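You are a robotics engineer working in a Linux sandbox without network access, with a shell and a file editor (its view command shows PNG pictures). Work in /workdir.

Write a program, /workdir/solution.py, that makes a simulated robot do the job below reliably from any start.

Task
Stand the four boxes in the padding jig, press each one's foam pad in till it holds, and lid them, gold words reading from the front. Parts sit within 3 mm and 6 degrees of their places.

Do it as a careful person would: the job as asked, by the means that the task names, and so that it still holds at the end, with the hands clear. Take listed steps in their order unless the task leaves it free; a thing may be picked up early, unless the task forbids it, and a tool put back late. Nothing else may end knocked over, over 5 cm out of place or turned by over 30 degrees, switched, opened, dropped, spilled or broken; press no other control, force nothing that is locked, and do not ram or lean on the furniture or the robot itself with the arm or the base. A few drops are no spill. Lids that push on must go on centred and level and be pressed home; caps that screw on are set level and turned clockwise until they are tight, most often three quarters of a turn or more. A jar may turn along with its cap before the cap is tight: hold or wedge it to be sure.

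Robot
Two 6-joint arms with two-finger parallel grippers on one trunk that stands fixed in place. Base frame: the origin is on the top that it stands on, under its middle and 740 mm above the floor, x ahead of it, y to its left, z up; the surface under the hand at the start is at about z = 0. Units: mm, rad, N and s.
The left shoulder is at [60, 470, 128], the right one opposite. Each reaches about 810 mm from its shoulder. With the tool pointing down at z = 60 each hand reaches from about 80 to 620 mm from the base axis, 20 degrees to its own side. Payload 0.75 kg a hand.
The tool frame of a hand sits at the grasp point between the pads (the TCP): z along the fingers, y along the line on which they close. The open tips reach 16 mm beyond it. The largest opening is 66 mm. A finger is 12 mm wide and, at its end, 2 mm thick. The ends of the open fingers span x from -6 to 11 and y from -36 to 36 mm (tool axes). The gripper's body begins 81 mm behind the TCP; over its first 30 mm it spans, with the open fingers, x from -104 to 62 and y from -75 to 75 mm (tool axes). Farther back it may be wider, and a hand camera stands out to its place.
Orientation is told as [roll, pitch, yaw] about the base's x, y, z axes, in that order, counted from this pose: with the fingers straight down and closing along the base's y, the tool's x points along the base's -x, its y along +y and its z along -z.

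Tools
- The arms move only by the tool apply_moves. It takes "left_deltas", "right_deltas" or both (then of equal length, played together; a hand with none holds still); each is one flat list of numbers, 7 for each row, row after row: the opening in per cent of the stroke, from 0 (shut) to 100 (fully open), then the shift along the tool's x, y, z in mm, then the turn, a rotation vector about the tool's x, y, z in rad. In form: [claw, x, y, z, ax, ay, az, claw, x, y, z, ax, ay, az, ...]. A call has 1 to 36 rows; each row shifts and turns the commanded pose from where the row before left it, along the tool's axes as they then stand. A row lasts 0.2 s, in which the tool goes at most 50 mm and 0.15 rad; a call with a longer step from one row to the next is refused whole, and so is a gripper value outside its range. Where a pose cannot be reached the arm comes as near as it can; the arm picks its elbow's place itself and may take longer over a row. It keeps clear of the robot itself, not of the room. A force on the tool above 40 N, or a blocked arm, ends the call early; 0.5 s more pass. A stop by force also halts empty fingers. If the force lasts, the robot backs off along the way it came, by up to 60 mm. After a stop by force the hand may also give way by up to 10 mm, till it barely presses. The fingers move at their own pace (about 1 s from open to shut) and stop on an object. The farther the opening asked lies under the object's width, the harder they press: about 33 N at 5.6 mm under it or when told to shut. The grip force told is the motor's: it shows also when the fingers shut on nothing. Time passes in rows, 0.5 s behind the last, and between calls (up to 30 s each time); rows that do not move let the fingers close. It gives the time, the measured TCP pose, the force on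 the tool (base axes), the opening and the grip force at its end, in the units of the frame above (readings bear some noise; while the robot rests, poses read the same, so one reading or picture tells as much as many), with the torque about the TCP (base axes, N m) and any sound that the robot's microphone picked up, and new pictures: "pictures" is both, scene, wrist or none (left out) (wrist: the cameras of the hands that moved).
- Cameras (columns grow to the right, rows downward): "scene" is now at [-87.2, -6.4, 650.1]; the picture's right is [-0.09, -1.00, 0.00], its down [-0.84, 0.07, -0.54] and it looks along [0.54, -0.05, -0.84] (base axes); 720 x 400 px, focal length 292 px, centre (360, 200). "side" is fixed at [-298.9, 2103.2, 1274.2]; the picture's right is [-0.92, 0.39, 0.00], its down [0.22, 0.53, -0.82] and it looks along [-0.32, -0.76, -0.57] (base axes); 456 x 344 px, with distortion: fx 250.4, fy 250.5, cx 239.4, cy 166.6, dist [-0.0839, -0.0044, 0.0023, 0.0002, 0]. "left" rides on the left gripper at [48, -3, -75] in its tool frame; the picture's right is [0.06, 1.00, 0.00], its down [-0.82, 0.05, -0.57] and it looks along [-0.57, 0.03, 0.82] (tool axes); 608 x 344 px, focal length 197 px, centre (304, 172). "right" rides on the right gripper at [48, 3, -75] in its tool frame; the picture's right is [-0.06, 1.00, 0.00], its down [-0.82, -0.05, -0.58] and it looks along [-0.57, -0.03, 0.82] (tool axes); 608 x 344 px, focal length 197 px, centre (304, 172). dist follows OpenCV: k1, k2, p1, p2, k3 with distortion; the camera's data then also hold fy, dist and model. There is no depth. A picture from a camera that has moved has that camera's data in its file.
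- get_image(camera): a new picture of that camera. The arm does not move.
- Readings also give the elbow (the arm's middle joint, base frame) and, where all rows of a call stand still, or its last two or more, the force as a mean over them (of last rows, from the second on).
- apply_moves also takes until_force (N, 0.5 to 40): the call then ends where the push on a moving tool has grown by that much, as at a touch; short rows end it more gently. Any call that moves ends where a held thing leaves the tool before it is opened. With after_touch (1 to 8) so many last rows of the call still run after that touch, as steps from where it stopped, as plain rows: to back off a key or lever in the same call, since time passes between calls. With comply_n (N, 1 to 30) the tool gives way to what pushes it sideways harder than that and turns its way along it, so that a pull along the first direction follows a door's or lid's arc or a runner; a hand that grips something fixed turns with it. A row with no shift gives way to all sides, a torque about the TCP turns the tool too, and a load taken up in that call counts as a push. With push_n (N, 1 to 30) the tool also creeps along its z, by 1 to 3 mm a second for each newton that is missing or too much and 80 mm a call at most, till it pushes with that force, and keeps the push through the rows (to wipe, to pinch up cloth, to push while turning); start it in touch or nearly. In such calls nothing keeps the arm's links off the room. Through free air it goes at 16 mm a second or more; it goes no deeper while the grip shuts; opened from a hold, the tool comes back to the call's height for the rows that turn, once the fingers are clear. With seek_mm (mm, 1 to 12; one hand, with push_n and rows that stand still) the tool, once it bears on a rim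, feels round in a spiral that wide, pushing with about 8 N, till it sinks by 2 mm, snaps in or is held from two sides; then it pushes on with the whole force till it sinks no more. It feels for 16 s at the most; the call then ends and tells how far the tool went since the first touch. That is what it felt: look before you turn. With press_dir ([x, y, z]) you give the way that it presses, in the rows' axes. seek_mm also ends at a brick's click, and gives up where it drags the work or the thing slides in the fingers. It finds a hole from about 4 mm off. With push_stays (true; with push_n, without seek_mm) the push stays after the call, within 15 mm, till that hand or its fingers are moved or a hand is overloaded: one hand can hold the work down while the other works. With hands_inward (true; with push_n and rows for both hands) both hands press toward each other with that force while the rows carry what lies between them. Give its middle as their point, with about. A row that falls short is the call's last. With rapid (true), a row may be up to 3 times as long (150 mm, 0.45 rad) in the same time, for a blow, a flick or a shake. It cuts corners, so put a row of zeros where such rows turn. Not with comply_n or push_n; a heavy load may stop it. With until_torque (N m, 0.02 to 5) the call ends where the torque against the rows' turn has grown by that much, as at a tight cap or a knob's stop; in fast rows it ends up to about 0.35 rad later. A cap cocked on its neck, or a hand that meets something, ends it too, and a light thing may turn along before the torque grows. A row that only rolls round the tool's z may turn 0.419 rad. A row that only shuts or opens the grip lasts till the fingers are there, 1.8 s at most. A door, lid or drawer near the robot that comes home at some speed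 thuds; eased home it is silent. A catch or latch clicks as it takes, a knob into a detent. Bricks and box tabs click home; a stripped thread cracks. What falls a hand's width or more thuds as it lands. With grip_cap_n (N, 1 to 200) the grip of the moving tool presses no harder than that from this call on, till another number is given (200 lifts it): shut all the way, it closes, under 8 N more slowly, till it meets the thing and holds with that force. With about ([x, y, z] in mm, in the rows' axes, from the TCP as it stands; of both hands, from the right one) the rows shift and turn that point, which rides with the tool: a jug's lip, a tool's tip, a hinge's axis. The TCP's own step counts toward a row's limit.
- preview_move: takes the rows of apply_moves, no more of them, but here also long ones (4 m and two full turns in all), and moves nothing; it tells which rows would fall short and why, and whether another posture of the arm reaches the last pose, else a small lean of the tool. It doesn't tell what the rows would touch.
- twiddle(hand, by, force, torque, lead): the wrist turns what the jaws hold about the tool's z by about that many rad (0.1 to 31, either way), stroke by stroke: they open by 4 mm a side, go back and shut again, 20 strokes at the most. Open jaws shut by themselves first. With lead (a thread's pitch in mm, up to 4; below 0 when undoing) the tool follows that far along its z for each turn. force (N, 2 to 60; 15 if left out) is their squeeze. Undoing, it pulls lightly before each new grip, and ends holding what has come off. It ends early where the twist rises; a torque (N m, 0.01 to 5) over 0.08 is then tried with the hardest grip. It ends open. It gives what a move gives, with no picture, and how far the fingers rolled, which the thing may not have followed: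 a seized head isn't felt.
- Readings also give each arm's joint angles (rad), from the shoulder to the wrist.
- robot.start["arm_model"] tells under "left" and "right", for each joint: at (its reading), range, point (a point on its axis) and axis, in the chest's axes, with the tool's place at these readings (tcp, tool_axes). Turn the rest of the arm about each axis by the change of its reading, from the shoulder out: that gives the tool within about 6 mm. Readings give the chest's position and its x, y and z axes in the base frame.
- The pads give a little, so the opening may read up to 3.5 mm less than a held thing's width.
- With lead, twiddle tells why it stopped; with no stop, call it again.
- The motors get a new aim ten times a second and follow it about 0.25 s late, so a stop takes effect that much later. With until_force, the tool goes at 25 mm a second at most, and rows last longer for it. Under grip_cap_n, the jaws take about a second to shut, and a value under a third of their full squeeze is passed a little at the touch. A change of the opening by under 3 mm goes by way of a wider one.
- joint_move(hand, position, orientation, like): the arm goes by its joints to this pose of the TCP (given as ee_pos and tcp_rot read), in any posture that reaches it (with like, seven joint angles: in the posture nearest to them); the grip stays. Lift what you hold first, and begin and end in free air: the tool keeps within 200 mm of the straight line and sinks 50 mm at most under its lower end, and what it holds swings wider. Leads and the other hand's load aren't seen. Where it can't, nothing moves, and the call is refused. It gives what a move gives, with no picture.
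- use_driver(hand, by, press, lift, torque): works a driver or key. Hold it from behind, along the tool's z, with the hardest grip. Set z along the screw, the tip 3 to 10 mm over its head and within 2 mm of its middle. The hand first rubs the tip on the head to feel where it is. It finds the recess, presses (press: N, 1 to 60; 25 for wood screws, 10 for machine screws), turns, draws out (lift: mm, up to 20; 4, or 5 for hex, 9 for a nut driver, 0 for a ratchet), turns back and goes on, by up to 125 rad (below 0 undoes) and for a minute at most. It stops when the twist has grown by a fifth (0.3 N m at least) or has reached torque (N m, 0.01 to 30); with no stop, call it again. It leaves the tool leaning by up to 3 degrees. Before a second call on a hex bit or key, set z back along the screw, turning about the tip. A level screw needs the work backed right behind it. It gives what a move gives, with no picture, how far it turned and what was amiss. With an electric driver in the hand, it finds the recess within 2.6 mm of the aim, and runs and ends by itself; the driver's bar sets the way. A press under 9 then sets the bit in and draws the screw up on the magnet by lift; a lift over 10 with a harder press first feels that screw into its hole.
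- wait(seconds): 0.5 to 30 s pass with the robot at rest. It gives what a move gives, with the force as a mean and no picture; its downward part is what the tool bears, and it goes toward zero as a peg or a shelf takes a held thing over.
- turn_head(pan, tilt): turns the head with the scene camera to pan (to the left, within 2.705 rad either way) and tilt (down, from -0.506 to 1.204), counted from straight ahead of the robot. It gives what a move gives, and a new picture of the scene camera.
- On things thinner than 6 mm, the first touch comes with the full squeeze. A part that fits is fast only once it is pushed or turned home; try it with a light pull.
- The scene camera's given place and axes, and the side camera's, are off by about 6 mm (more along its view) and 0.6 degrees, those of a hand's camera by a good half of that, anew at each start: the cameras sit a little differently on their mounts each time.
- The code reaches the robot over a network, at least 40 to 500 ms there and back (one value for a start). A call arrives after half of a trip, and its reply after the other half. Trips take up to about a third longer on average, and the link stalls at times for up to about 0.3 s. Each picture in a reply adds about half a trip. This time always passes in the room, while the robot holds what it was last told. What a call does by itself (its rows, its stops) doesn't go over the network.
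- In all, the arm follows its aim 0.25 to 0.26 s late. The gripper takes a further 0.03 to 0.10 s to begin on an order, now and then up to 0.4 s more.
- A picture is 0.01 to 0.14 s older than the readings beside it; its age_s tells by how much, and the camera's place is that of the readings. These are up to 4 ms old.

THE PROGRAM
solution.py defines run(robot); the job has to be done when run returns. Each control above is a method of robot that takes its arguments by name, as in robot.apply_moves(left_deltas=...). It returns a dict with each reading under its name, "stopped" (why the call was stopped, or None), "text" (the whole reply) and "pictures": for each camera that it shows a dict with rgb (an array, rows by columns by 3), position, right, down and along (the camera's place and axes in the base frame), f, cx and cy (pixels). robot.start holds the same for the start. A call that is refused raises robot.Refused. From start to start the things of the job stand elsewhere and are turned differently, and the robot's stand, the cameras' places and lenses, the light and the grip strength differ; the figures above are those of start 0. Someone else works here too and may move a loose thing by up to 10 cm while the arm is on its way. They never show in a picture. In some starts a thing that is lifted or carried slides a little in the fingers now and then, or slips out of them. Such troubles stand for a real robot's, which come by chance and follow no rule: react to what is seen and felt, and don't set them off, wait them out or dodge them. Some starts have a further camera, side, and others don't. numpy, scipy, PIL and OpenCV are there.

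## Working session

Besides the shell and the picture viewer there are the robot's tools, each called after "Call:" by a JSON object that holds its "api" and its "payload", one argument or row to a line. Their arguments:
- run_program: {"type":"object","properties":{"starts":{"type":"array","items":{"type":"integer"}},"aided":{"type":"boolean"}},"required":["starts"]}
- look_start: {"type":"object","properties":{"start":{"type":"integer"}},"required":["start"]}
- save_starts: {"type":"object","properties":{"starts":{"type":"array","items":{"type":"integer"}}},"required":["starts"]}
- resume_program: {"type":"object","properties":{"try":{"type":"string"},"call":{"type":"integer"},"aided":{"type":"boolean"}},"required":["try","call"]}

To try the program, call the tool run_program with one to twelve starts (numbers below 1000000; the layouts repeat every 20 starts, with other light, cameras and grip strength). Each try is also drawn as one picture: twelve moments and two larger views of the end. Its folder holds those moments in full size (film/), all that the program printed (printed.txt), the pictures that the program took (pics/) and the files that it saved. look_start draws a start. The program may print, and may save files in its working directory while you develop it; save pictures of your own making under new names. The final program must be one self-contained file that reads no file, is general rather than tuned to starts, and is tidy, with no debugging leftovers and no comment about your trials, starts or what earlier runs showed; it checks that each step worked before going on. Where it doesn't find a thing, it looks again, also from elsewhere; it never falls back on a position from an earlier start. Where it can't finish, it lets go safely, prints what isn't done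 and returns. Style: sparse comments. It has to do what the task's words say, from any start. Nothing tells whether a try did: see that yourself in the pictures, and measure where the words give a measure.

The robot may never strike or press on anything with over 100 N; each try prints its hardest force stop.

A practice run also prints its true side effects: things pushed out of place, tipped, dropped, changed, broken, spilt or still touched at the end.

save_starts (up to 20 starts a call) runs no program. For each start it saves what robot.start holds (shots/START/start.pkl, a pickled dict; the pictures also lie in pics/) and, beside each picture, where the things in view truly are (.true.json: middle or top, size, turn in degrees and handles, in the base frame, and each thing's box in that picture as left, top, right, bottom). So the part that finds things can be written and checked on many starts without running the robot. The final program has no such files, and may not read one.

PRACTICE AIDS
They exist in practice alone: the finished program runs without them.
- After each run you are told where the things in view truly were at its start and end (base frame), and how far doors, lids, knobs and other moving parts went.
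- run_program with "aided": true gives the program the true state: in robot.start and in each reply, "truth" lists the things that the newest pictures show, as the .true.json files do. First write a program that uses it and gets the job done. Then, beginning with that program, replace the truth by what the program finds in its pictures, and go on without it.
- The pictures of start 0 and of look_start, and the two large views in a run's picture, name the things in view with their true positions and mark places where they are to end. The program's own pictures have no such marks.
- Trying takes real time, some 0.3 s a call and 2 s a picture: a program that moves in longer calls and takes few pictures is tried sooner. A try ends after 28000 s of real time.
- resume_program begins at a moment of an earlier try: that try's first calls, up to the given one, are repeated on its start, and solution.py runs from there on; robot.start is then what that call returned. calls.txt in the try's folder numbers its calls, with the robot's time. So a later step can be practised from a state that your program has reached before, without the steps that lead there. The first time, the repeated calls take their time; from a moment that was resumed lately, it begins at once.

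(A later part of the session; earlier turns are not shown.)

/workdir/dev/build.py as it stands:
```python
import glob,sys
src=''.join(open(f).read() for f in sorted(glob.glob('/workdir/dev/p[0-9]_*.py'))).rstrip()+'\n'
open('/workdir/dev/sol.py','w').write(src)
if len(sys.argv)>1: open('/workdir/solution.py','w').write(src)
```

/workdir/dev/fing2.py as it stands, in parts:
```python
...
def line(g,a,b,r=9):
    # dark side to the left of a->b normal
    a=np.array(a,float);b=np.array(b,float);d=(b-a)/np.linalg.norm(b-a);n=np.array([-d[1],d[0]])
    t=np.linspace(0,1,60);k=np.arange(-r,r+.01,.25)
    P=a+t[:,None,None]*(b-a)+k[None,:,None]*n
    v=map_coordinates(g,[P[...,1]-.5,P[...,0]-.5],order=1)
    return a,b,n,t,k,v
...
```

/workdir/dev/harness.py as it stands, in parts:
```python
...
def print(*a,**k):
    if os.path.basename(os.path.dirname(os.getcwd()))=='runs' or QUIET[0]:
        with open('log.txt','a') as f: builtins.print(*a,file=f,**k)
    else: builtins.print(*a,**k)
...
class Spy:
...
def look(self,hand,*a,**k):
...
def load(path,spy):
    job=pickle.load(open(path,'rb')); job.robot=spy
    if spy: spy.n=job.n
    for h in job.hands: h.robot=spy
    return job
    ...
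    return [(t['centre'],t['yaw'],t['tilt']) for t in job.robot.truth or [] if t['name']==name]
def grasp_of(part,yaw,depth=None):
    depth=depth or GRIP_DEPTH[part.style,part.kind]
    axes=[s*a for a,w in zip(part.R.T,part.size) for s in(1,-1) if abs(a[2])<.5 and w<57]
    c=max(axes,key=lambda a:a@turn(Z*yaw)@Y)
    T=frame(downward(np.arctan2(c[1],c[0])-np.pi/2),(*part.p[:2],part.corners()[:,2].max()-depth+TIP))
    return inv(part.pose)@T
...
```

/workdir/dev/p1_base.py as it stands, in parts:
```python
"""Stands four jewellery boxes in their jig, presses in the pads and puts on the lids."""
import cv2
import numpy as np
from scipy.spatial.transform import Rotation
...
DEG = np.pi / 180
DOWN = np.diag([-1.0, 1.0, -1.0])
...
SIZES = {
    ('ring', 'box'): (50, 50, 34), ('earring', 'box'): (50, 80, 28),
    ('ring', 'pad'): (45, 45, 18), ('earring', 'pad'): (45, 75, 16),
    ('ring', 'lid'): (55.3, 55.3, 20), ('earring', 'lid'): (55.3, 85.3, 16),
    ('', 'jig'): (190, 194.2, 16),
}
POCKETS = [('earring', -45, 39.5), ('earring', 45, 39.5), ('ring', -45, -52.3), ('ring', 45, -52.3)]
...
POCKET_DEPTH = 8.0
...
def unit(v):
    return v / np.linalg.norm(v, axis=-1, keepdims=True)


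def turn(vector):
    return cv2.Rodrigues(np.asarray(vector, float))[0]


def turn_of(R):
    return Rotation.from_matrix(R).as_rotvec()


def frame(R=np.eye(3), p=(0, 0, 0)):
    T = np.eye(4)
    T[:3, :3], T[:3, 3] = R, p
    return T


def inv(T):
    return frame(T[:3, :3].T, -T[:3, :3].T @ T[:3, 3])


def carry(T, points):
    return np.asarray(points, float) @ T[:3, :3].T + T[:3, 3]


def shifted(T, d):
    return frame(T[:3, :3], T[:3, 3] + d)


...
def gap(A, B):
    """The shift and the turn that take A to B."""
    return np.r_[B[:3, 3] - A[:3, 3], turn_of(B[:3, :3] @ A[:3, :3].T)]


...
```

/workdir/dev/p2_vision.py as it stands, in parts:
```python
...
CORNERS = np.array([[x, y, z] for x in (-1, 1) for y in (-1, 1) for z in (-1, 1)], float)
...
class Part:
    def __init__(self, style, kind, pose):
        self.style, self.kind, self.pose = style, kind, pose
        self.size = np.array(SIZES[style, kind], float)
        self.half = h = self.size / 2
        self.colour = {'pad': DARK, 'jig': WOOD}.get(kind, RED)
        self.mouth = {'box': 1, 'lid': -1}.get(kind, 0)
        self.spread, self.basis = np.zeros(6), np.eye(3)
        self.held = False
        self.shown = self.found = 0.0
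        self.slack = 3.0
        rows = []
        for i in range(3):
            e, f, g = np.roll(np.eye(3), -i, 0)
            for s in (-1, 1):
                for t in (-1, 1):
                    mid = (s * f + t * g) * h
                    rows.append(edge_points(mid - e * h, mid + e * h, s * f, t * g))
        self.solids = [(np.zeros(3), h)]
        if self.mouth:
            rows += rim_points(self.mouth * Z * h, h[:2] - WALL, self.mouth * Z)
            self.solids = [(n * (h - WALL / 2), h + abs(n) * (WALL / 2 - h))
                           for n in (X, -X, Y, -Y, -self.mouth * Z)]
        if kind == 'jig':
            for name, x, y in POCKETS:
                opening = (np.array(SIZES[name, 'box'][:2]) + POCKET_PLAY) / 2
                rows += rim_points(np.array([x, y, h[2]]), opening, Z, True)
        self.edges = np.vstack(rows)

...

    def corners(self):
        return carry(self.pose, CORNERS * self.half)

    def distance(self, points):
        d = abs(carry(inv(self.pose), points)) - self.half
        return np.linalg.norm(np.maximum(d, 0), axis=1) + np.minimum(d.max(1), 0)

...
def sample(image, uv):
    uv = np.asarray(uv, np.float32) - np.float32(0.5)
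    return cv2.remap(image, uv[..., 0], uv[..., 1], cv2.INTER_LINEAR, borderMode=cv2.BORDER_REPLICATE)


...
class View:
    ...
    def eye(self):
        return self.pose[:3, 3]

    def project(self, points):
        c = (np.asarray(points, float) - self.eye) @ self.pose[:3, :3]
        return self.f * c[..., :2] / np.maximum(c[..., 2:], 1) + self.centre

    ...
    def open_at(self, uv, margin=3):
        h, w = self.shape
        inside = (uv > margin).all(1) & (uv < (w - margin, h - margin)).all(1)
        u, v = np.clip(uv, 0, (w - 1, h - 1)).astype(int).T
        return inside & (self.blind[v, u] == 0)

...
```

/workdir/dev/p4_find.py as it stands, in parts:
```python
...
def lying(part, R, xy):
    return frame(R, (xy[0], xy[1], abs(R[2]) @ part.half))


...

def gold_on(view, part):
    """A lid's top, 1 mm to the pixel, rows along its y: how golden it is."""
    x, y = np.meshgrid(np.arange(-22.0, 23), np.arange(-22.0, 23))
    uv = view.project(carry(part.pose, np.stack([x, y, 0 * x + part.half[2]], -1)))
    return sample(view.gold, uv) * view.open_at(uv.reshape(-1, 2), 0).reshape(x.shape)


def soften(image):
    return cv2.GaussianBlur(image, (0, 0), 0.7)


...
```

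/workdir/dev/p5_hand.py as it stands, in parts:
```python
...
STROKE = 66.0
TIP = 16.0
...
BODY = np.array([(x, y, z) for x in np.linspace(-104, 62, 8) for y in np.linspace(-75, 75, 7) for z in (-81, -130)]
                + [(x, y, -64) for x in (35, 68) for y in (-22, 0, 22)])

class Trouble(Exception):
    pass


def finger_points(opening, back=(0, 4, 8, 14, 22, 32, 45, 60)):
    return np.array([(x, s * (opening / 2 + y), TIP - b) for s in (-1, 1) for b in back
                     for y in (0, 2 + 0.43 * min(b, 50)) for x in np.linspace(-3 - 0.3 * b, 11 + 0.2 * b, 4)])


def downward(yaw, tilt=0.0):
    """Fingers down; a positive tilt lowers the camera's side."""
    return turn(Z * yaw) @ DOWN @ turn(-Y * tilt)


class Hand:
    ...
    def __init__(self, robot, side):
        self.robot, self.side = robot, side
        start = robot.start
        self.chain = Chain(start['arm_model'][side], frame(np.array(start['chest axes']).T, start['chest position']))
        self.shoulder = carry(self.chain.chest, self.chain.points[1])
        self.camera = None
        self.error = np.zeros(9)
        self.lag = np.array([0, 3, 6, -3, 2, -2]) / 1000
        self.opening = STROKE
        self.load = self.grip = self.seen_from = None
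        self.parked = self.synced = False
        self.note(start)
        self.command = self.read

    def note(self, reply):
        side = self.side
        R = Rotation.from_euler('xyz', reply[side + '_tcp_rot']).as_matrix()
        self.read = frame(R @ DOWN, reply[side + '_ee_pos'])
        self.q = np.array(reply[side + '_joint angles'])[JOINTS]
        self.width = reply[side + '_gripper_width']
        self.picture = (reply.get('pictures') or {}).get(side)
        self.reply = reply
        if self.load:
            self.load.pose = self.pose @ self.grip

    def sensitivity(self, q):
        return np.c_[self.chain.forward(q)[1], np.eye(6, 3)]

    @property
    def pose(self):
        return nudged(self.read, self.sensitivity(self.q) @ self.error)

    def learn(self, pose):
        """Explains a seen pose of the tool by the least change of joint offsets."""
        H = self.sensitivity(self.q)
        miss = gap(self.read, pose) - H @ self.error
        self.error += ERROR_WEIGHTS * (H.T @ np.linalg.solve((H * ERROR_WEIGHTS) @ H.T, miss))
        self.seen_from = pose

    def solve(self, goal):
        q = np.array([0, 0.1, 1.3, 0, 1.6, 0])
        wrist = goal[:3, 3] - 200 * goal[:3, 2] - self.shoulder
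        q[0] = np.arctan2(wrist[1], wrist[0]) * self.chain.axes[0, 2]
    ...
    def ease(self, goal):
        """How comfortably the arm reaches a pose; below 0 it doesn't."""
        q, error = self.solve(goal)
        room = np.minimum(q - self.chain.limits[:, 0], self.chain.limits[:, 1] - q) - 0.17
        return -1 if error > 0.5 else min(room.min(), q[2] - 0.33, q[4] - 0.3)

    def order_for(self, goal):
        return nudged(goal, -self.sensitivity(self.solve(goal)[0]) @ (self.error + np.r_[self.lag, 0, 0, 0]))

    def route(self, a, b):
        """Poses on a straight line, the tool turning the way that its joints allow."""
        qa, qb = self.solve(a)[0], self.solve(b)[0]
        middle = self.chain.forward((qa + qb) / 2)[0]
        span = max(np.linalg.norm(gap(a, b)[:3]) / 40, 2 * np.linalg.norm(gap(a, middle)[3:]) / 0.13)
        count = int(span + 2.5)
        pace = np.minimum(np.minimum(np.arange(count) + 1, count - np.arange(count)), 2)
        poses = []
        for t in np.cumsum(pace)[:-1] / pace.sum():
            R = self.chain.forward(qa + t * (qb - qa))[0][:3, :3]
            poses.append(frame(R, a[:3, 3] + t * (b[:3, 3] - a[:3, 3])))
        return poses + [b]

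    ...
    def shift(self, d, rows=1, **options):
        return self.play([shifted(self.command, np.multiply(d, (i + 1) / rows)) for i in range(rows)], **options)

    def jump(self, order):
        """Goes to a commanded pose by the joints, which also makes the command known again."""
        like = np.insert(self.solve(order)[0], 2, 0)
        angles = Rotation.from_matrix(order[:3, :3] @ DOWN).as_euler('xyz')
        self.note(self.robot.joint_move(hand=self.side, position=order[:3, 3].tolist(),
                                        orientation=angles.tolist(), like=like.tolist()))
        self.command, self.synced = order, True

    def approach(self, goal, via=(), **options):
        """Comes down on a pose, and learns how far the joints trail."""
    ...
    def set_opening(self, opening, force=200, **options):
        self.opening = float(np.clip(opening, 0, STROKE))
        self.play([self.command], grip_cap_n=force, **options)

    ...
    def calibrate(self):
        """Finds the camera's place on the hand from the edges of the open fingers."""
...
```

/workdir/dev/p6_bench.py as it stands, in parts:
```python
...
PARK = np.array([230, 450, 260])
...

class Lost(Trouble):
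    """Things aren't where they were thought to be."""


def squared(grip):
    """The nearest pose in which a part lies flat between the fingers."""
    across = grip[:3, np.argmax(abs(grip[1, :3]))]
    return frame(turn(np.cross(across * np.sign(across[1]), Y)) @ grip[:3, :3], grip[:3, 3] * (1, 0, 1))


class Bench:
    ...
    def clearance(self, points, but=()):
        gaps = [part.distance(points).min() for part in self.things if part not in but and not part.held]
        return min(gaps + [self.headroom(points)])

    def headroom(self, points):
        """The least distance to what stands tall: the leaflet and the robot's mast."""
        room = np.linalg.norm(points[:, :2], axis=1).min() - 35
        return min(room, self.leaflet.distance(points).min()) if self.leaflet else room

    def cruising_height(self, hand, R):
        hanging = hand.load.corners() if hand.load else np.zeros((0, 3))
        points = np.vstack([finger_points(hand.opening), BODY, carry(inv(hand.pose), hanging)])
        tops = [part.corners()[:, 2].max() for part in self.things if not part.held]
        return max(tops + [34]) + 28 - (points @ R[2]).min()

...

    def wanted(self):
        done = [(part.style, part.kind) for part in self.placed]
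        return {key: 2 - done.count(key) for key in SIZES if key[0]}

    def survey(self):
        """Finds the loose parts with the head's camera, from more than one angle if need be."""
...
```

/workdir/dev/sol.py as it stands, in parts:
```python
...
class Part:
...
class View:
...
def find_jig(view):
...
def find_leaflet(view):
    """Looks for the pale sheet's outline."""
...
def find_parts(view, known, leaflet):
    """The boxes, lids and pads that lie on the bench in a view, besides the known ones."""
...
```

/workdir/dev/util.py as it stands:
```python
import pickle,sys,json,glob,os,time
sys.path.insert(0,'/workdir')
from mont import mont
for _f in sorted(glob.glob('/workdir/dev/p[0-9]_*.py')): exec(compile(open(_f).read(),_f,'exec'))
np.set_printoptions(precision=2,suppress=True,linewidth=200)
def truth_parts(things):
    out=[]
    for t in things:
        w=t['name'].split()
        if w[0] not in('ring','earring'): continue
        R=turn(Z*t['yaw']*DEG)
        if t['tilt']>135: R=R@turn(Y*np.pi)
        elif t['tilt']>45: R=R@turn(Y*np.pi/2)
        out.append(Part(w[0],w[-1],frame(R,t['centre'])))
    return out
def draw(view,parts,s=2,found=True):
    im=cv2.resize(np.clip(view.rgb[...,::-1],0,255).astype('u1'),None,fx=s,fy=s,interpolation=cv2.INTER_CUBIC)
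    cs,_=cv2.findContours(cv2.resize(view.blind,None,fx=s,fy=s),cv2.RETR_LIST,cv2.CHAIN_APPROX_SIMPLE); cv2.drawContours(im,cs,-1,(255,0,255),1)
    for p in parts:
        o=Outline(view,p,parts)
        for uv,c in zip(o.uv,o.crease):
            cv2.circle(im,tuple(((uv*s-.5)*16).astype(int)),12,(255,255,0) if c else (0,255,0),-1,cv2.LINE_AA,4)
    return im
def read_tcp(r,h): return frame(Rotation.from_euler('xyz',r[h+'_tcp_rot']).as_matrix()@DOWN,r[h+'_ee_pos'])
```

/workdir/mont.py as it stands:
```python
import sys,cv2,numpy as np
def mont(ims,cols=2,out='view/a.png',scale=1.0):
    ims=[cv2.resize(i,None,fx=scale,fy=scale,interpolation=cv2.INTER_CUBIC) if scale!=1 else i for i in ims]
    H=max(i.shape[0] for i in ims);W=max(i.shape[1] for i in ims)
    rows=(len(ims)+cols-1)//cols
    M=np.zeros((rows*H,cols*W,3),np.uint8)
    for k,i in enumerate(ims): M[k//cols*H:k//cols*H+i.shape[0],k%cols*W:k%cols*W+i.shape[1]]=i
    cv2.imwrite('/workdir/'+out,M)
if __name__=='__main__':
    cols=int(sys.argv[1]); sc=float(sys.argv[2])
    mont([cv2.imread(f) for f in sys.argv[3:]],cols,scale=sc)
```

```bash
cd /workdir/dev; python3 - <<'EOF'
s=open('p1_base.py').read()
s=s.replace("import cv2\n","from itertools import product\n\nimport cv2\n")
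s=s.replace('''lids."""
from''','''lids."""
from''')
open('p1_base.py','w').write(s)

s=open('p2_vision.py').read()
s=s.replace("""        self.slack = 3.0
""","""        self.slack, self.checked = 3.0, False
""")
s=s.replace("""    def corners(self):
        return carry(self.pose, CORNERS * self.half)
""","""    @property
    def upright(self):
        return self.R[2, 2] > 0.8

    def corners(self):
        return carry(self.pose, CORNERS * self.half)
""",1)
open('p2_vision.py','w').write(s)

s=open('p4_find.py').read()
s=s.replace('''def gold_on(view, part):
    """A lid's top, 1 mm to the pixel, rows along its y: how golden it is."""
    x, y = np.meshgrid(np.arange(-22.0, 23), np.arange(-22.0, 23))
    uv = view.project(carry(part.pose, np.stack([x, y, 0 * x + part.half[2]], -1)))
    return sample(view.gold, uv) * view.open_at(uv.reshape(-1, 2), 0).reshape(x.shape)
''','''def read_marks(view, part):
    """How well a lid's print, or a pad's slit or holes, fit for each way the part may be turned."""
    x, y = np.meshgrid(np.arange(-21, 21.1, 0.5), np.arange(-21, 21.1, 0.5))
    scores = []
    for quarter in range(0, 4, 1 if part.style == 'ring' else 2):
        pose = part.pose @ frame(turn(Z * quarter * np.pi / 2))
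        uv = view.project(carry(pose, np.stack([x, y, 0 * x + part.half[2]], -1)))
        shown = view.open_at(uv.reshape(-1, 2), 0).reshape(x.shape)
        if part.kind == 'lid':
            seen = sample(view.gold, uv)
            mark = (np.hypot(x, y - 10.5) < 5.5) | ((abs(x) < 15) & (abs(y + 6.5) < 3.5))
        else:
            light = soften(sample(view.rgb, uv).mean(2))
            seen = 1 - light / cv2.morphologyEx(light + 1e-3, cv2.MORPH_CLOSE, np.ones((13, 13)))
            slit, holes = (abs(x) < 13) & (abs(y) < 1.6), np.hypot(abs(x) - 11, abs(y) - 18) < 2
            mark = slit if part.style == 'ring' else holes
        fits = (shown & mark).sum() > 0.4 * mark.sum()
        scores.append((np.corrcoef(seen[shown] + 1e-9 * x[shown], mark[shown])[0, 1] if fits else 0, pose))
    return max(scores, key=lambda s: s[0])
''')
open('p4_find.py','w').write(s)

s=open('p5_hand.py').read()
s=s.replace('''class Trouble(Exception):
    pass
''','''class Trouble(Exception):
    """A step didn't go as planned."""
''')
s=s.replace("""        self.reply = reply
        if self.load:
            self.load.pose = self.pose @ self.grip
""","""        self.heard += reply.get('heard') or ''
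        self.reply = reply
        if self.load:
            self.load.pose = self.pose @ self.grip
""")
s=s.replace("""        self.parked = self.synced = False
""","""        self.parked = self.synced = False
        self.heard = ''
""")
s=s.replace("""                self.synced = False
                return not (short or self.reply['stopped'])
        return True
""","""                self.synced = False
            if self.load and ('left the tool' in (self.reply['stopped'] or '') or not self.holds()):
                raise Trouble(f'the {self.let_go()} slipped out of the fingers')
            if short or self.reply['stopped']:
                return False
        return True

    def holds(self):
        return abs(self.width + 1 - abs(self.grip[1, :3]) @ self.load.size) < 4

    def let_go(self):
        part, self.load = self.load, None
        part.held, part.slack = False, 2.0
        return part
""")
s=s.replace("""        q, error = self.solve(goal)
        room =""","""        q, error = self.solve(self.order_for(goal))
        room =""")
s=s.replace("q[2] - 0.33, q[4] - 0.3)","q[2] - 0.36, q[4] - 0.3)")
s=s.replace("""    def route(self, a, b):""","""    def blocked(self, poses):
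        \"\"\"Asks the robot whether its own body is in the way of the last of these poses.\"\"\"
        rows, at = [], self.command
        for pose in poses:
            for order in self.route(at, self.order_for(pose))[::-1][::6][::-1]:
                d, at = inv(at) @ order, order
                rows += [100 * self.opening / STROKE, *d[:3, 3], *turn_of(d[:3, :3])]
        reply = self.robot.preview_move(**{self.side + '_deltas': [float(v) for v in rows]})
        return any('fall short' in key for key in reply)

    def route(self, a, b):""")
open('p5_hand.py','w').write(s)

s=open('p6_bench.py').read()
s=s.replace('''class Lost(Trouble):
    """Things aren't where they were thought to be."""


''','')
a=s.index("    def cruising_height"); b=s.index("    def wanted")
s=s[:a]+'''    def raised(self, hand, pose, toward):
        """The pose, lifted clear of what stands on the way to another."""
        hanging = CORNERS * hand.load.half if hand.load else np.zeros((0, 3))
        points = np.vstack([finger_points(hand.opening), BODY, carry(hand.grip, hanging)])
        way = np.linspace(pose[:3, 3], toward[:3, 3], 12) * (1, 1, 0)
        tops = [part.corners()[:, 2].max() for part in self.things if not part.held and part.distance(way).min() < 100]
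        return shifted(pose, Z * max(0, max(tops + [20]) + 26 - carry(pose, points)[:, 2].min()))

    def travel(self, hand, goal, **options):
        """Takes the hand to a pose: up, across and down."""
        self.make_way(hand)
        start, via = hand.pose, []
        if np.linalg.norm(gap(start, goal) * (1, 1, 0, 60, 60, 60)) > 15:
            a, b = self.raised(hand, start, goal), self.raised(hand, goal, start)
            ways = [[a, b]]
            for y, x in product((0, 100), (280, 220)):
                middle = (x, (a[1, 3] + b[1, 3]) / 2 + y * np.sign(hand.shoulder[1]), max(a[2, 3], b[2, 3], 110))
                ways.append([a, frame(a[:3, :3], middle), frame(b[:3, :3], middle), b])
            best = -np.inf
            for way in ways:
                room = min(self.headroom(carry(T, BODY)) for u, v in zip(way, way[1:]) for T in hand.route(u, v))
                if room > best + 3:
                    best, via = room, way
                if best > 15:
                    break
            via = via[:-1] if b[2, 3] - goal[2, 3] < 12 else via
        hand.approach(goal, via, **options)

    def make_way(self, hand):
        for other in self.hands:
            if other is not hand and not other.parked and self.jig:
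                self.park(other)

    def park(self, hand, **options):
        goal = frame(DOWN, PARK * (1, np.sign(hand.shoulder[1]), 1))
        up = self.raised(hand, hand.pose, goal)
        back = frame(up[:3, :3], (np.clip(up[0, 3], 200, 300), goal[1, 3] * 0.6, max(up[2, 3], 170)))
        hand.approach(goal, [up, back], **options)
        hand.parked = True

'''+s[b:]
open('p6_bench.py','w').write(s)
s=open('p5_hand.py').read()
s=s.replace("self.load = self.grip = self.seen_from = None","self.load, self.grip, self.seen_from = None, np.eye(4), None")
open('p5_hand.py','w').write(s)
EOF
cat > p7_plan.py <<'EOF'
# ---------------------------------------------------------------- planning

GRIP_DEPTH = {('ring', 'box'): 17, ('earring', 'box'): 13, ('ring', 'pad'): 7, ('earring', 'pad'): 7,
              ('ring', 'lid'): 13, ('earring', 'lid'): 10}
WIDEST_GRIP = 57


class Move:
    """A part's way from where it lies to a goal; grasp is the tool's pose in the part's frame."""

    def __init__(self, hand, part, grasp, opening, goal, score):
        self.hand, self.part, self.grasp, self.opening = hand, part, grasp, opening
        self.goal, self.score = goal, score


def closing_axes(part):
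    return [(s * axis, width) for axis, width in zip(part.R.T, part.size) for s in (1, -1)
            if width < WIDEST_GRIP and abs(axis[2]) < 0.6]


def heading(axis):
    """The tool's yaw that closes the fingers along an axis."""
    return np.arctan2(axis[1], axis[0]) - np.pi / 2


def variants(part, pose):
    """The poses that are as good as the given one."""
    count = 1 if part.kind == 'lid' else 4 if (part.style, part.kind) == ('ring', 'box') else 2
    return [pose @ frame(turn(Z * 2 * np.pi * i / count)) for i in range(count)]


class Planner(Bench):
    def grasps(self, part):
        """For each side the freest grasp from above: its score, the grasp and the opening."""
        k = np.argmax(abs(part.R[2]))
        top = part.p[2] + part.half[k] / abs(part.R[2, k])
        deepest = GRIP_DEPTH[part.style, part.kind] if part.upright else min(14, part.size[k] - 6)
        found = []
        for axis, width in closing_axes(part):
            R = downward(heading(axis))
            reach = abs(R[:, 0] @ part.R) @ part.half - 12
            width += abs(axis[2]) * part.size[k]
            best = -np.inf, None, None
            for along, depth, (play, side) in product(
                    (0, 0.5, -0.5, 1, -1), {deepest: 0, min(deepest, 8): 0},
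                    ((7, 0), (5, 2), (5, -2), (5, 3.3), (5, -3.3), (3, 0), (2, 0))):
                opening = min(STROKE, width + 2 * play)
                T = frame(R, (*part.p[:2], top - depth + TIP)) @ frame(p=(along * reach - 2, side, 0))
                cost = 1.5 * abs(along) + 0.1 * (deepest - depth)
                if 4 - cost > best[0]:
                    score = min(self.clearance(carry(T, finger_points(opening))), 4) - cost
                    best = max(best, (score, inv(part.pose) @ T, opening), key=lambda option: option[0])
            found.append(best)
        return found

    def comfort(self, hand, pose, part, lift=62):
        """Below 0 where the hand can't work at a pose; up to 2 where it has room to spare."""
        body = carry(pose, BODY)
        room = min(self.clearance(body, [part]), body[:, 2].min() - 8) - 4
        if room < 0 or np.linalg.norm(pose[:2, 3] - 200 * pose[:2, 2] - hand.shoulder[:2]) > 590:
            return -1
        ease = min(hand.ease(pose), hand.ease(shifted(pose, Z * lift)))
        return -1 if ease < 0 else min(ease / 0.25, 1) + min(room / 20, 1)

    def moves(self, part, goals, hands=None, grasps=None):
        """The ways to take a part from above and to put it at one of the goals, the best first."""
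        found = []
        for (score, grasp, opening), hand in product(grasps or self.grasps(part), hands or self.hands):
            start = self.comfort(hand, part.pose @ grasp, part)
            if start < 0 or score < -1.5:
                continue
            for goal in goals:
                end = goal @ inv(squared(inv(grasp)))
                there = self.comfort(hand, end, part, 95 - end[2, 3]) if end[2, 2] < -0.75 else -1
                if there >= 0:
                    outward = unit(goal[:2, 3] - self.jig.p[:2]) @ end[:2, 0]
                    found.append(Move(hand, part, grasp, opening, goal, score + start + there + 0.5 * outward))
        return sorted(found, key=lambda move: -move.score)

    def spots(self, part, hands, near):
        """Free places on the bench that the hands reach, the best first."""
        grid = np.array([(x, y, 5.0) for x in range(110, 420, 10) for y in range(-330, 331, 10)])
        room = np.min([other.distance(grid) for other in self.things if other is not part], 0)
        merit = np.minimum(room, 85) - 0.04 * np.linalg.norm(grid - near, axis=1) - 0.25 * abs(grid[:, 0] - 230).clip(60)
        for hand in hands:
            reach = np.linalg.norm(grid[:, :2] - hand.shoulder[:2], axis=1)
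            merit -= 0.3 * abs(reach - 380).clip(110) + 1e3 * ((reach > 560) | (reach < 200))
        for _ in range(10):
            best = merit.argmax()
            if merit[best] > -500:
                yield grid[best]
            merit[np.linalg.norm(grid - grid[best], axis=1) < 35] = -np.inf

    def fits(self, part, pose, tool):
        """Whether a part and the open fingers round it have room at a pose."""
        points = np.vstack([carry(pose, part.edges[::4, :3]), carry(tool, finger_points(STROKE))])
        return self.clearance(points, [part]) > 7

    def relay(self, part, goals):
        """A move to a free place from which the part can go to its goal."""
        start, grasps = part.pose, self.grasps(part)
        far, near = sorted(self.hands, key=lambda hand: -np.linalg.norm(goals[0][:3, 3] - hand.shoulder))
        level = frame(np.round(turn(-Z * heading(closing_axes(part)[0][0])) @ part.R))
        for hands in ([near], [far, near]):
            if all(self.comfort(hands[0], start @ grasp, part) < 0 for _, grasp, _ in grasps):
                continue
            for spot, yaw in product(self.spots(part, hands, part.p), (0, 2, 1, 3, 0.5, 2.5, 1.5, 3.5)):
                pose = lying(part, turn(Z * yaw * np.pi / 2) @ level[:3, :3], spot)
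                first = [move for move in self.moves(part, [pose], hands[:1], grasps)
                         if self.fits(part, pose, pose @ move.grasp)]
                if first:
                    part.pose = pose
                    second = not part.upright or self.moves(part, goals, [near])
                    part.pose = start
                    if second:
                        return first[0]
        raise Trouble(f'found no way to move the {part}')

    def turning_grasps(self, part):
        """Grasps for a quarter turn toward upright: grasp, opening, the turn's axis and how far to turn."""
        up = part.R[:, 2]
        if abs(up[2]) < 0.5 and abs(np.cross(up, Z) @ part.R) @ part.size > WIDEST_GRIP:
            for score, grasp, opening in self.grasps(part):
                if abs(grasp[2, 1]) > 0.9 and score > 0:
                    yield grasp, opening, unit(np.cross(up, Z)), 50 * DEG
            return
        for (first, last), (axis, width), rise, back in product(
                ((-30, 60), (-30, 52), (-30, 45), (45, -30)), closing_axes(part), (0, 0.55), (10, 15)):
            about = -axis * np.sign(last - first)
            if abs(up[2]) > 0.5 or np.cross(about, up)[2] > 0.8:
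                R, rising = downward(heading(axis), first * DEG), np.cross(Z, about)
                length, height = (abs(d @ part.R) @ part.half for d in (rising, Z))
                T = frame(R, part.p + rising * rise * length - back * R[:, 2] - 3 * R[:, 0])
                opening = min(STROKE, width + 16)
                fingers = carry(T, finger_points(opening))
                balance = np.arctan2(length, height * (1.3 if abs(up[2]) > 0.5 and part.mouth else 1))
                if (abs(last - first) * DEG > balance + 0.15 and fingers[:, 2].min() > 3
                        and self.clearance(fingers) > 3):
                    yield inv(part.pose) @ T, opening, about, abs(last - first) * DEG

    def turn_over(self, part):
        """A move that sets a part down past its balance, and the pose that it then settles in."""
        best = None
        for grasp, opening, about, angle in self.turning_grasps(part):
            for hand in self.hands:
                start = self.comfort(hand, part.pose @ grasp, part)
                for spot, yaw in product(list(self.spots(part, [hand], part.p))[:4], range(8)) if start >= 0 else ():
                    swing = turn(Z * yaw * np.pi / 4)
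                    goal = lying(part, swing @ turn(about * angle) @ part.R, spot)
                    rest = swing @ turn(about * np.pi / 2) @ part.R
                    corners = CORNERS * part.half
                    edge = corners[np.argsort(carry(goal, corners)[:, 2])[:2]].mean(0)
                    rest = lying(part, rest, carry(goal, edge) - rest @ edge)
                    tool = goal @ grasp
                    if carry(tool, finger_points(STROKE))[:, 2].min() > 3 and self.fits(part, rest, tool):
                        there = self.comfort(hand, tool, part)
                        score = start + there - 0.1 * min(yaw, 8 - yaw)
                        if there >= 0 and (best is None or score > best[0].score):
                            best = Move(hand, part, grasp, opening, goal, score), rest
                        if best and best[0].score > 3.2:
                            return best
        return best


EOF
cat > p8_job.py <<'EOF'
# ---------------------------------------------------------------- the job

SQUEEZE = {'box': 14, 'lid': 14, 'pad': 8}


class Job(Planner):
    def begin(self):
        for hand in self.hands:
            hand.set_opening(STROKE, pictures='wrist')
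            calibrated = hand.calibrate()
            self.park(hand, pictures='wrist')
            if not (calibrated or hand.calibrate()):
                raise Trouble(f'the {hand.side} fingers were not seen')
        self.survey()

    def above(self, part, grasp, height):
        """The grasp's pose, raised till the fingertips are that high over the part."""
        pose = part.pose @ grasp
        tips = carry(pose, finger_points(STROKE))[:, 2].min()
        return shifted(pose, Z * (part.corners()[:, 2].max() + height - tips))

    def sight(self, hand, part):
        view = self.look(hand)
        if view is None or part.found < 0.6:
            raise Trouble(f'the {part} is not where it was')
        return view

    def inspect(self, part, goals):
        """Takes a close look at a part, and at the way its top is turned."""
        ways = self.moves(part, goals) if part.upright else []
        looks = [(move.score, move.hand, move.grasp) for move in ways[:1]] or [
            (self.comfort(hand, part.pose @ grasp, part) + hand.ease(part.pose @ grasp), hand, grasp)
            for hand in self.hands for _, grasp, _ in self.grasps(part)]
        score, hand, grasp = max(looks, key=lambda look: look[0])
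        if score < 0:
            raise Trouble(f'the {part} is out of reach')
        hand.opening = STROKE
        self.travel(hand, self.above(part, grasp, 42), pictures='wrist')
        view = self.sight(hand, part)
        if part.kind != 'box' and part.upright:
            fit, pose = read_marks(view, part)
            print(f'marks {part} {fit:.2f}')
            part.pose = pose
        part.checked = True

    def pick(self, move):
        hand, part = move.hand, move.part
        hand.opening = move.opening
        if np.linalg.norm(gap(hand.pose, self.above(part, move.grasp, 42)) * (1, 1, 1, 60, 60, 60)) > 25:
            self.travel(hand, self.above(part, move.grasp, 42), pictures='wrist')
            self.sight(hand, part)
        room = self.clearance(carry(part.pose @ move.grasp, finger_points(move.opening)))
        for _ in range(6):
            hand.approach(self.above(part, move.grasp, 9), pictures='wrist')
            self.sight(hand, part)
            miss = gap(hand.pose, part.pose @ move.grasp)
            if np.linalg.norm(miss[:2]) < np.clip(0.45 * room, 0.7, 2) and np.linalg.norm(miss[3:]) < 1.5 * DEG:
                break
        if not hand.shift(Z * miss[2], 4, until_force=14):
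            raise Trouble(f'the fingers met something at the {part}')
        hand.set_opening(0, SQUEEZE[part.kind])
        hand.load, hand.grip, part.held, part.slack = part, squared(inv(hand.pose) @ part.pose), True, 2.0
        hand.shift(Z * 30, 3, pictures='wrist')
        self.look(hand)

    def line_up(self, hand, goal, tolerance, tries=6):
        """Brings the load to a pose, by sight."""
        self.travel(hand, shifted(goal(), 12 * Z) @ inv(hand.grip), pictures='wrist')
        self.look(hand)
        for _ in range(tries):
            hand.approach(goal() @ inv(hand.grip), pictures='wrist')
            self.look(hand)
            miss = gap(hand.load.pose, goal())
            if np.linalg.norm(miss[:2]) < tolerance and np.linalg.norm(miss[3:]) < 1.2 * tolerance * DEG:
                break
        return miss

    def set_down(self, move, rest):
        """Puts the load on the bench; it comes to lie at rest."""
        hand, part = move.hand, move.part
        self.travel(hand, shifted(move.goal, 16 * Z) @ inv(hand.grip), pictures='wrist')
        self.look(hand)
        off = (part.p - move.goal[:3, 3]) * (1, 1, 0)
        hand.shift(-Z * (part.corners()[:, 2].min() + 2), 4, until_force=7)
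        hand.let_go()
        hand.set_opening(STROKE, 5)
        part.pose = shifted(rest, off)
        if abs(hand.pose[2, 1]) > 0.3:
            hand.shift(-25 * unit(hand.pose[:3, 2] * (1, 1, 0)), 3)
        hand.shift(Z * 35, 2)

    def fetch(self, part, goal):
        """Rights a part, hands it across if need be, and picks it up for its goal."""
        for _ in range(8):
            goals = variants(part, goal)
            if not part.checked:
                self.inspect(part, goals)
            if part.upright:
                moves = self.moves(part, goals)
                if moves:
                    self.pick(moves[0])
                    return moves[0]
            move, rest = (not part.upright and self.turn_over(part)) or (self.relay(part, goals), None)
            self.pick(move)
            self.set_down(move, move.goal if rest is None else rest)
            part.checked = rest is None
        raise Trouble(f'could not take up the {part}')

    def seat(self, pocket):
        style, x, y = pocket
        height = self.jig.half[2] - POCKET_DEPTH + SIZES[style, 'box'][2] / 2
        return self.jig.pose @ frame(p=(x, y, height))

    def settle(self, part, pose):
        self.loose.remove(part)
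        self.placed.append(part)
        part.pose = pose

    def stand_box(self, box, pocket):
        move = self.fetch(box, self.seat(pocket))
        hand = move.hand
        self.line_up(hand, lambda: shifted(move.goal, Z * (POCKET_DEPTH + 5)), 1.0)
        hand.shift(Z * (move.goal[2, 3] - box.p[2] - 2), 4, until_force=9, pictures='wrist')
        self.look(hand)
        print('box in', gap(move.goal, box.pose))
        hand.let_go()
        hand.set_opening(62)
        self.settle(box, move.goal)
        hand.shift(Z * 45, 3, pictures='wrist')
        self.sight(hand, box)


EOF
python3 - <<'EOF'
s=open('/workdir/dev/harness.py').read()
s=s[:s.index('def grasp_of')]
open('/workdir/dev/harness.py','w').write(s)
EOF
python3 build.py; cat > t12.py <<'EOF'
from harness import *
job=load('/workdir/runs/009_start0/s0.pkl',None)
for h in job.hands: h.grip=np.eye(4)
for p in job.loose: p.checked=False
for p in job.loose:
    for pocket in POCKETS:
        if pocket[0]!=p.style: continue
        t=time.time(); goal=shifted(job.seat(pocket),Z*(0 if p.kind=='box' else 15)); goals=variants(p,goal)
        if not p.upright:
            m,rest=job.turn_over(p); print(p,'turn',m.hand.side,m.score,m.goal[:3,3],m.goal[2,:3],rest[:3,3],rest[2,:3],(m.goal@m.grasp)[:3,2],(p.pose@m.grasp)[:3,2],time.time()-t); break
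        ms=job.moves(p,goals)
        if ms: print(p,pocket,ms[0].hand.side,round(ms[0].score,2),ms[0].opening,ms[0].grasp[:3,3],round(time.time()-t,2))
        else:
            m=job.relay(p,goals); print(p,pocket,'relay',m.hand.side,m.score,m.goal[:3,3],time.time()-t)
EOF
python3 t12.py
```

```text
ring lid ('ring', -45, -52.3) relay right 7.93859771297621 [170.  30.  10.] 0.2763543128967285
ring lid ('ring', 45, -52.3) right 8.38 66.0 [ 0.  2. 13.] 0.07Traceback (most recent call last):
  File "/workdir/dev/t12.py", line 14, in <module>
    m=job.relay(p,goals); print(p,pocket,'relay',m.hand.side,m.score,m.goal[:3,3],time.time()-t)
  File "/workdir/dev/sol.py", line 1194, in relay
    raise Trouble(f'found no way to move the {part}')
sol.Trouble: found no way to move the earring lid
```

```bash
cd /workdir/dev; python3 - <<'EOF'
s=open('p7_plan.py').read()
a=s.index("    def relay("); b=s.index("    def turning_grasps")
s=s[:a]+'''    def shunts(self, part, hands, near, away=False):
        """Moves of the first hand that put a part on a free place which all the hands reach."""
        grasps = [option for option in self.grasps(part) if self.comfort(hands[0], part.pose @ option[1], part) >= 0]
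        level = np.round(turn(-Z * heading(closing_axes(part)[0][0])) @ part.R)
        for spot, yaw in product(self.spots(part, hands, near), (0, 2, 1, 3, 0.5, 2.5, 1.5, 3.5)) if grasps else ():
            pose = lying(part, turn(Z * yaw * np.pi / 2) @ level, spot)
            if not away or abs(spot[1]) > 160:
                moves = self.moves(part, [pose], hands[:1], grasps)
                yield from [move for move in moves if self.fits(part, pose, pose @ move.grasp)][:1]

    def relay(self, part, goals):
        """A move after which the part can go on, or else one that makes room for that."""
        start = part.pose
        far, near = sorted(self.hands, key=lambda hand: -np.linalg.norm(goals[0][:3, 3] - hand.shoulder))
        for hands in ([near], [far, near]) if part.upright else ([near], [far]):
            for move in self.shunts(part, hands, part.p):
                part.pose = move.goal
                goes_on = self.moves(part, goals, [near]) if part.upright else self.turn_over(part)
                part.pose = start
                if goes_on:
                    return move
        for other in sorted(self.loose, key=lambda other: np.linalg.norm(other.p - (150, 0, 0))):
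            for hand in self.hands if other is not part and abs(other.p[1]) < 160 else ():
                for move in self.shunts(other, [hand], other.p, away=True):
                    return move
        raise Trouble(f'found no way to move the {part}')

'''+s[b:]
open('p7_plan.py','w').write(s)
s=open('p8_job.py').read()
s=s.replace("""            part.checked = rest is None
""","""            part.checked &= rest is None
""")
open('p8_job.py','w').write(s)
EOF
python3 build.py; cat > t12.py <<'EOF'
from harness import *
import json
from util import truth_parts
for s in (map(int,sys.argv[1:]) if sys.argv[1:] else range(20)):
    S=pickle.load(open(f'/workdir/shots/{s}/start.pkl','rb'))
    class R: start=S
    job=Job(R); v=View(S['pictures']['scene']); job.jig=find_jig(v); job.leaflet=find_leaflet(v)
    f=f'/workdir/shots/{s}/pics/000_scene.true.json'; d=json.load(open(f)) if os.path.exists(f) else []; d=d if isinstance(d,list) else d.get('things')
    job.loose=[Part(p.style,p.kind,p.pose) for p in truth_parts(d)] or find_parts(v,[job.jig],job.leaflet)
    out=[]; t=time.time()
    for kind in('box','pad','lid'):
        for style in('ring','earring'):
            parts=sorted([p for p in job.loose if (p.style,p.kind)==(style,kind)],key=lambda p:p.p[1])
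            pockets=sorted([k for k in POCKETS if k[0]==style],key=lambda k:job.seat(k)[1,3])
            for p,k in zip(parts,pockets):
                goal=shifted(job.seat(k),Z*{'box':0,'pad':20,'lid':10}[kind]); goals=variants(p,goal); txt=style[0]+kind[0]+':'
                try:
                  for i in range(6):
                    ms=job.moves(p,goals) if p.upright else []
                    if ms:
                        m=ms[0]; c=job.clearance(carry(p.pose@m.grasp,finger_points(m.opening))); txt+=m.hand.side[0].upper()+(f'({c:.1f})' if c<3.5 else ''); break
                    m,rest=(not p.upright and job.turn_over(p)) or (job.relay(p,goals),None)
                    txt+=('t' if rest is not None else 'r' if m.part is p else 'c')+m.hand.side[0]+' '; m.part.pose=m.goal if rest is None else rest
                except Trouble as e: txt+='FAIL'
                job.settle(p,goal); out.append(txt)
    print(s,' | '.join(out),round(time.time()-t,1),flush=True)
EOF
python3 t12.py
```

```text
0 rb:L | rb:tl tl L | eb:L | eb:tl L | rp:L | rp:L | ep:R | ep:L | rl:R | rl:L | el:R | el:rr L 5.7
1 rb:R | rb:tl tl L | eb:cl cl FAIL | eb:tl L | rp:R | rp:L | ep:R | ep:L | rl:R | rl:R | el:R | el:R 3.5
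2 rb:R | rb:tl tl L | eb:rl R | eb:tl L | rp:R | rp:L | ep:R | ep:L | rl:R | rl:R | el:R | el:R 2.8
3 rb:R | rb:tl tl L | eb:rl R | eb:tl L | rp:R | rp:L | ep:R(3.0) | ep:L | rl:R | rl:R | el:R | el:FAIL 4.5
4 rb:R | rb:tl tl L | eb:rl R | eb:tl L | rp:R | rp:L | ep:R | ep:L | rl:R | rl:R | el:R | el:R 3.4
5 rb:L | rb:tl tl L | eb:L | eb:tl L | rp:R | rp:L | ep:R | ep:L | rl:R | rl:L | el:R | el:FAIL 2.8
6 rb:rl R | rb:tl tl L | eb:rl R | eb:tl rl R | rp:R | rp:L | ep:R | ep:rl R | rl:R | rl:R | el:R | el:R 4.4
7 rb:rl R | rb:tl tl L | eb:rl R | eb:tl L | rp:R | rp:L | ep:R | ep:L | rl:R | rl:R | el:R | el:R 1.9
8 rb:L | rb:tl tl L | eb:L | eb:tl L | rp:R | rp:L | ep:R(2.8) | ep:L | rl:R | rl:rr L | el:R | el:rr L 3.4
9 rb:L | rb:tl tl L | eb:L | eb:tl L | rp:R | rp:L | ep:R | ep:L | rl:R | rl:rr L | el:R | el:rr L 4.3
10 rb:L | rb:tl tl L | eb:L | eb:tl L | rp:R | rp:L | ep:R | ep:L | rl:R | rl:rr L | el:R | el:rr L 3.8
11 rb:cr cr cr FAIL | rb:tl tl L | eb:L | eb:tl L | rp:R | rp:L | ep:R | ep:L | rl:R | rl:rr L | el:R | el:rr L 3.8
12 rb:R | rb:tl tl L | eb:rl R | eb:tl L | rp:R | rp:L | ep:R | ep:L | rl:R | rl:R | el:R | el:rr L 2.4
13 rb:L | rb:tl tl L | eb:L | eb:cl cr FAIL | rp:L | rp:L | ep:R | ep:L | rl:R | rl:rr L | el:R | el:rr L 3.2
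14 rb:R | rb:tl tl L | eb:rl R | eb:tl L | rp:R | rp:L | ep:FAIL | ep:L | rl:R | rl:R | el:R | el:R 3.7
15 rb:R | rb:tl tl L | eb:rl R | eb:tl L | rp:R | rp:L | ep:R | ep:L | rl:R | rl:R | el:R | el:R 2.3
16 rb:rl R | rb:tl tl L | eb:rl R | eb:tl L | rp:R | rp:L | ep:R(3.0) | ep:L | rl:R | rl:R | el:R | el:R 3.2
17 rb:R | rb:tl tl L | eb:rl R | eb:tl L | rp:R | rp:L | ep:R | ep:L | rl:R | rl:R | el:R | el:R 3.1
18 rb:L | rb:tl tl L | eb:L | eb:tl L | rp:R | rp:L | ep:R | ep:L | rl:R | rl:R | el:R | el:rr L 2.3
19 rb:L | rb:tl tl L | eb:L | eb:tl L | rp:L | rp:L | ep:R | ep:L | rl:R | rl:R | el:R | el:rr L 1.7
```

```bash
cd /workdir; cat > solution.py <<'EOF'
import sys; sys.path.insert(0,'/workdir/dev')
from harness import *
def run(robot):
    spy=Spy(robot); job=Job(spy); L=[]
    for h in job.hands: job.park(h)
    h=job.hands[0]
    r=robot.turn_head(pan=0.3,tilt=0.9); L.append((h.read,r))
    for R,p in ((downward(0),(250,120,250)),(downward(np.pi/2),(250,120,250)),(downward(-np.pi/2),(250,120,250)),(turn(X*-1.5)@DOWN,(200,60,380)),(turn(X*-1.5)@downward(-np.pi/2),(200,60,380)),(turn(X*-1.5)@downward(np.pi/2),(200,60,380))):
        try: h.jump(frame(R,p))
        except Exception as e: print(e); continue
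        h.play([h.command],pictures='scene'); L.append((h.read,h.reply))
    h.jump(frame(DOWN,(250,300,280)))
    L.append((h.read,robot.turn_head(pan=0,tilt=1.2)))
    pickle.dump(L,open('log.pkl','wb'))
EOF
```

```text
(no output)
```

Call:
{"api": "run_program", "payload": {
  "starts": [6],
  "aided": true
}}

```text
start 6: the program ran to its end; ended at 38 s after 19 calls; force stops 0; side effects: none; picture: runs/013_start6/film.png
truly, at the start (base frame, mm): 
truly, at the end (base frame, mm):
```

```bash
cd /workdir/dev; cat > t13.py <<'EOF'
from util import *
L=pickle.load(open(sorted(glob.glob('/workdir/runs/*/log.pkl'))[-1],'rb'))
ims=[]
for T,r in L[1:7]:
    v=View(r['pictures']['scene']); s=2.2
    im=cv2.resize(np.clip((v.rgb[...,::-1]/255)**.55*255,0,255).astype('u1'),None,fx=s,fy=s,interpolation=cv2.INTER_CUBIC)
    P=lambda p:tuple((v.project(carry(T,p))*s).astype(int).tolist())
    for z,c in((-81,(0,255,0)),(-111,(0,200,255))):
        q=[(-104,-75,z),(-104,75,z),(62,75,z),(62,-75,z)]
        for a,b in zip(q,q[1:]+q[:1]): cv2.line(im,P(a),P(b),c,1)
    cv2.line(im,P((0,0,16)),P((0,0,-200)),(255,0,0),1); cv2.circle(im,P((48,-3,-75)),4,(0,0,255),-1)
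    c=P((0,0,-90)); ims.append(cv2.getRectSubPix(im,(440,400),c))
mont(ims,3)
EOF
python3 t13.py
```

```text
(no output)
```

View /workdir/view/a.png

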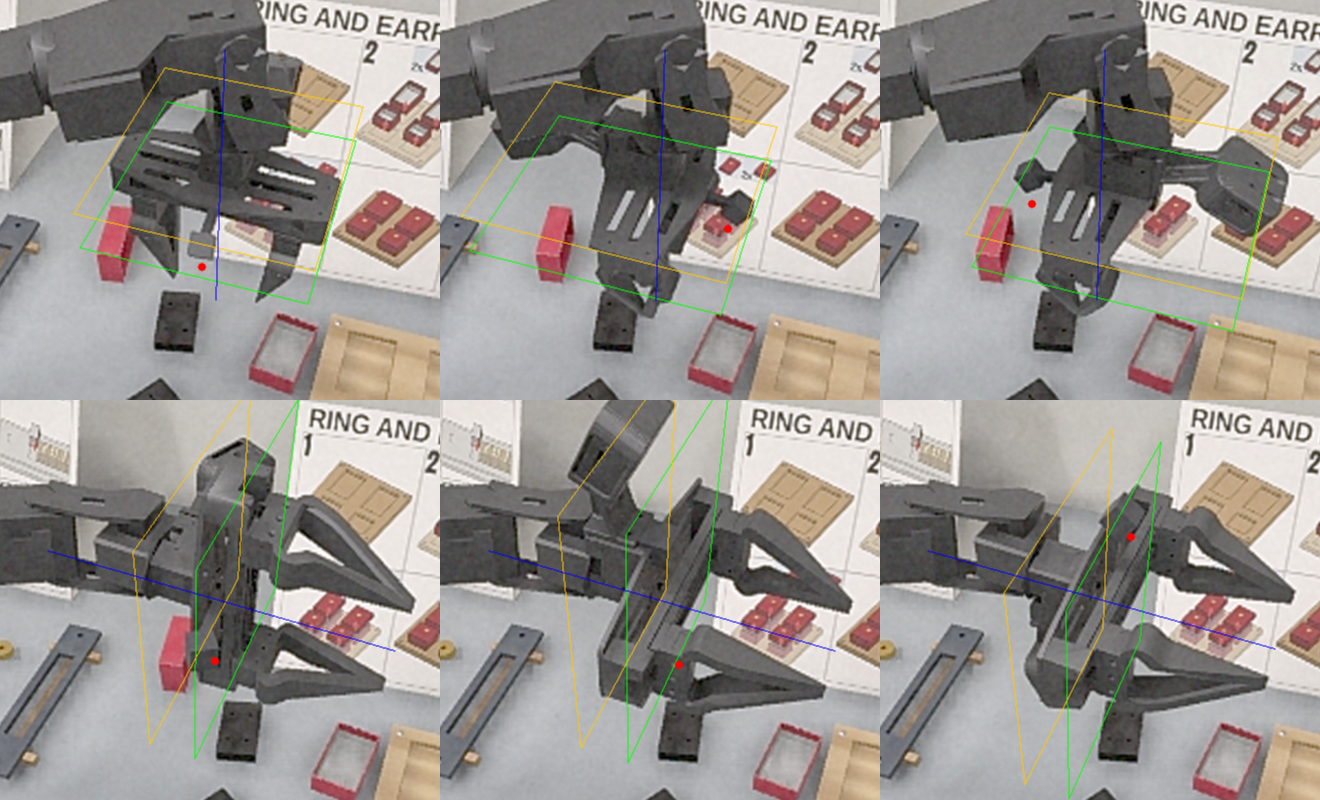

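```bash
cd /workdir/dev; python3 - <<'EOF'
s=open('p5_hand.py').read()
a=s.index("BODY = "); b=s.index("class Trouble")
s=s[:a]+'''# The rail, the camera, the bracket opposite to it, the fingers' roots and the wrist.
BODY = np.vstack([list(product(*ranges)) for ranges in (
    ((-35, 0, 35), range(-75, 76, 25), (-81, -112)), ((48, 63), (-14, 14), (-73, -100)),
    ((-60, -85, -106), (-26, 0, 26), (-98, -148)), ((-27, 27), (-58, -35, 35, 58), (-55,)),
    ((-35, 35), (-35, 35), (-160, -220)))])


'''+s[b:]
a=s.index("    def blocked("); b=s.index("    def route(")
s=s[:a]+s[b:]
open('p5_hand.py','w').write(s)
EOF
python3 build.py; python3 t12.py 1 3 5 11 13 14; cat > ../solution.py <<'EOF'
import sys,re; sys.path.insert(0,'/workdir/dev')
from harness import *
def run(robot):
    spy=Spy(robot); job=Job(spy); L=[]
    for h in job.hands: job.park(h)
    h=job.hands[0]
    for name,c,d in(('mast',np.zeros(3),X),('mast',np.zeros(3),unit(X+Y)),('base',np.array([60,470,0]),unit(X-Y))):
      for yaw in range(-180,180,45):
        a=frame(downward(yaw*DEG),c+d*230+Z*25); b=shifted(a,-d*220)
        if h.ease(a)<0: continue
        rows=[];at=h.command
        for o in h.route(at,a)[::-1][::4][::-1]+[b]:
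            e=inv(at)@o; at=o; rows+=[100,*e[:3,3],*turn_of(e[:3,:3])]
        t=robot.preview_move(left_deltas=[float(x) for x in rows])['text']
        m=re.findall(r'short by ([\d.]+) mm',t); r=10+float(m[0]) if m else 0
        T=shifted(a,-d*(230-r)); P=carry(T,np.vstack([BODY,finger_points(66)]))
        print(name,yaw,r,round(np.linalg.norm(P[:,:2]-c[:2],axis=1).min()),round(h.ease(T),2),len(rows)//7,t[28:100])
EOF
```

```text
1 rb:R | rb:tl tl L | eb:rl R | eb:tl L | rp:R | rp:L | ep:R | ep:L | rl:R | rl:R | el:R | el:R 3.9
3 rb:R | rb:tl tl L | eb:rl R | eb:tl L | rp:R | rp:L | ep:R(3.0) | ep:L | rl:R | rl:R | el:R | el:R 3.0
5 rb:L | rb:tl tl L | eb:L | eb:tl L | rp:R | rp:L | ep:R | ep:L | rl:R | rl:L | el:R | el:FAIL 3.8
11 rb:L | rb:tl tl L | eb:L | eb:tl L | rp:R | rp:L | ep:R | ep:L | rl:R | rl:rr L | el:R | el:rr L 3.4
13 rb:L | rb:tl tl L | eb:L | eb:tl L | rp:L | rp:L | ep:R | ep:L | rl:R | rl:rr L | el:R | el:rr L 4.5
14 rb:R | rb:tl tl L | eb:rl R | eb:tl L | rp:R | rp:L | ep:R | ep:L | rl:R | rl:R | el:R | el:R 4.5
```

Call:
{"api": "run_program", "payload": {
  "starts": [6],
  "aided": true
}}

```text
start 6: the program ran to its end; ended at 16 s after 27 calls; force stops 0; side effects: none; picture: runs/014_start6/film.png
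truly, at the start (base frame, mm): 
truly, at the end (base frame, mm):
```

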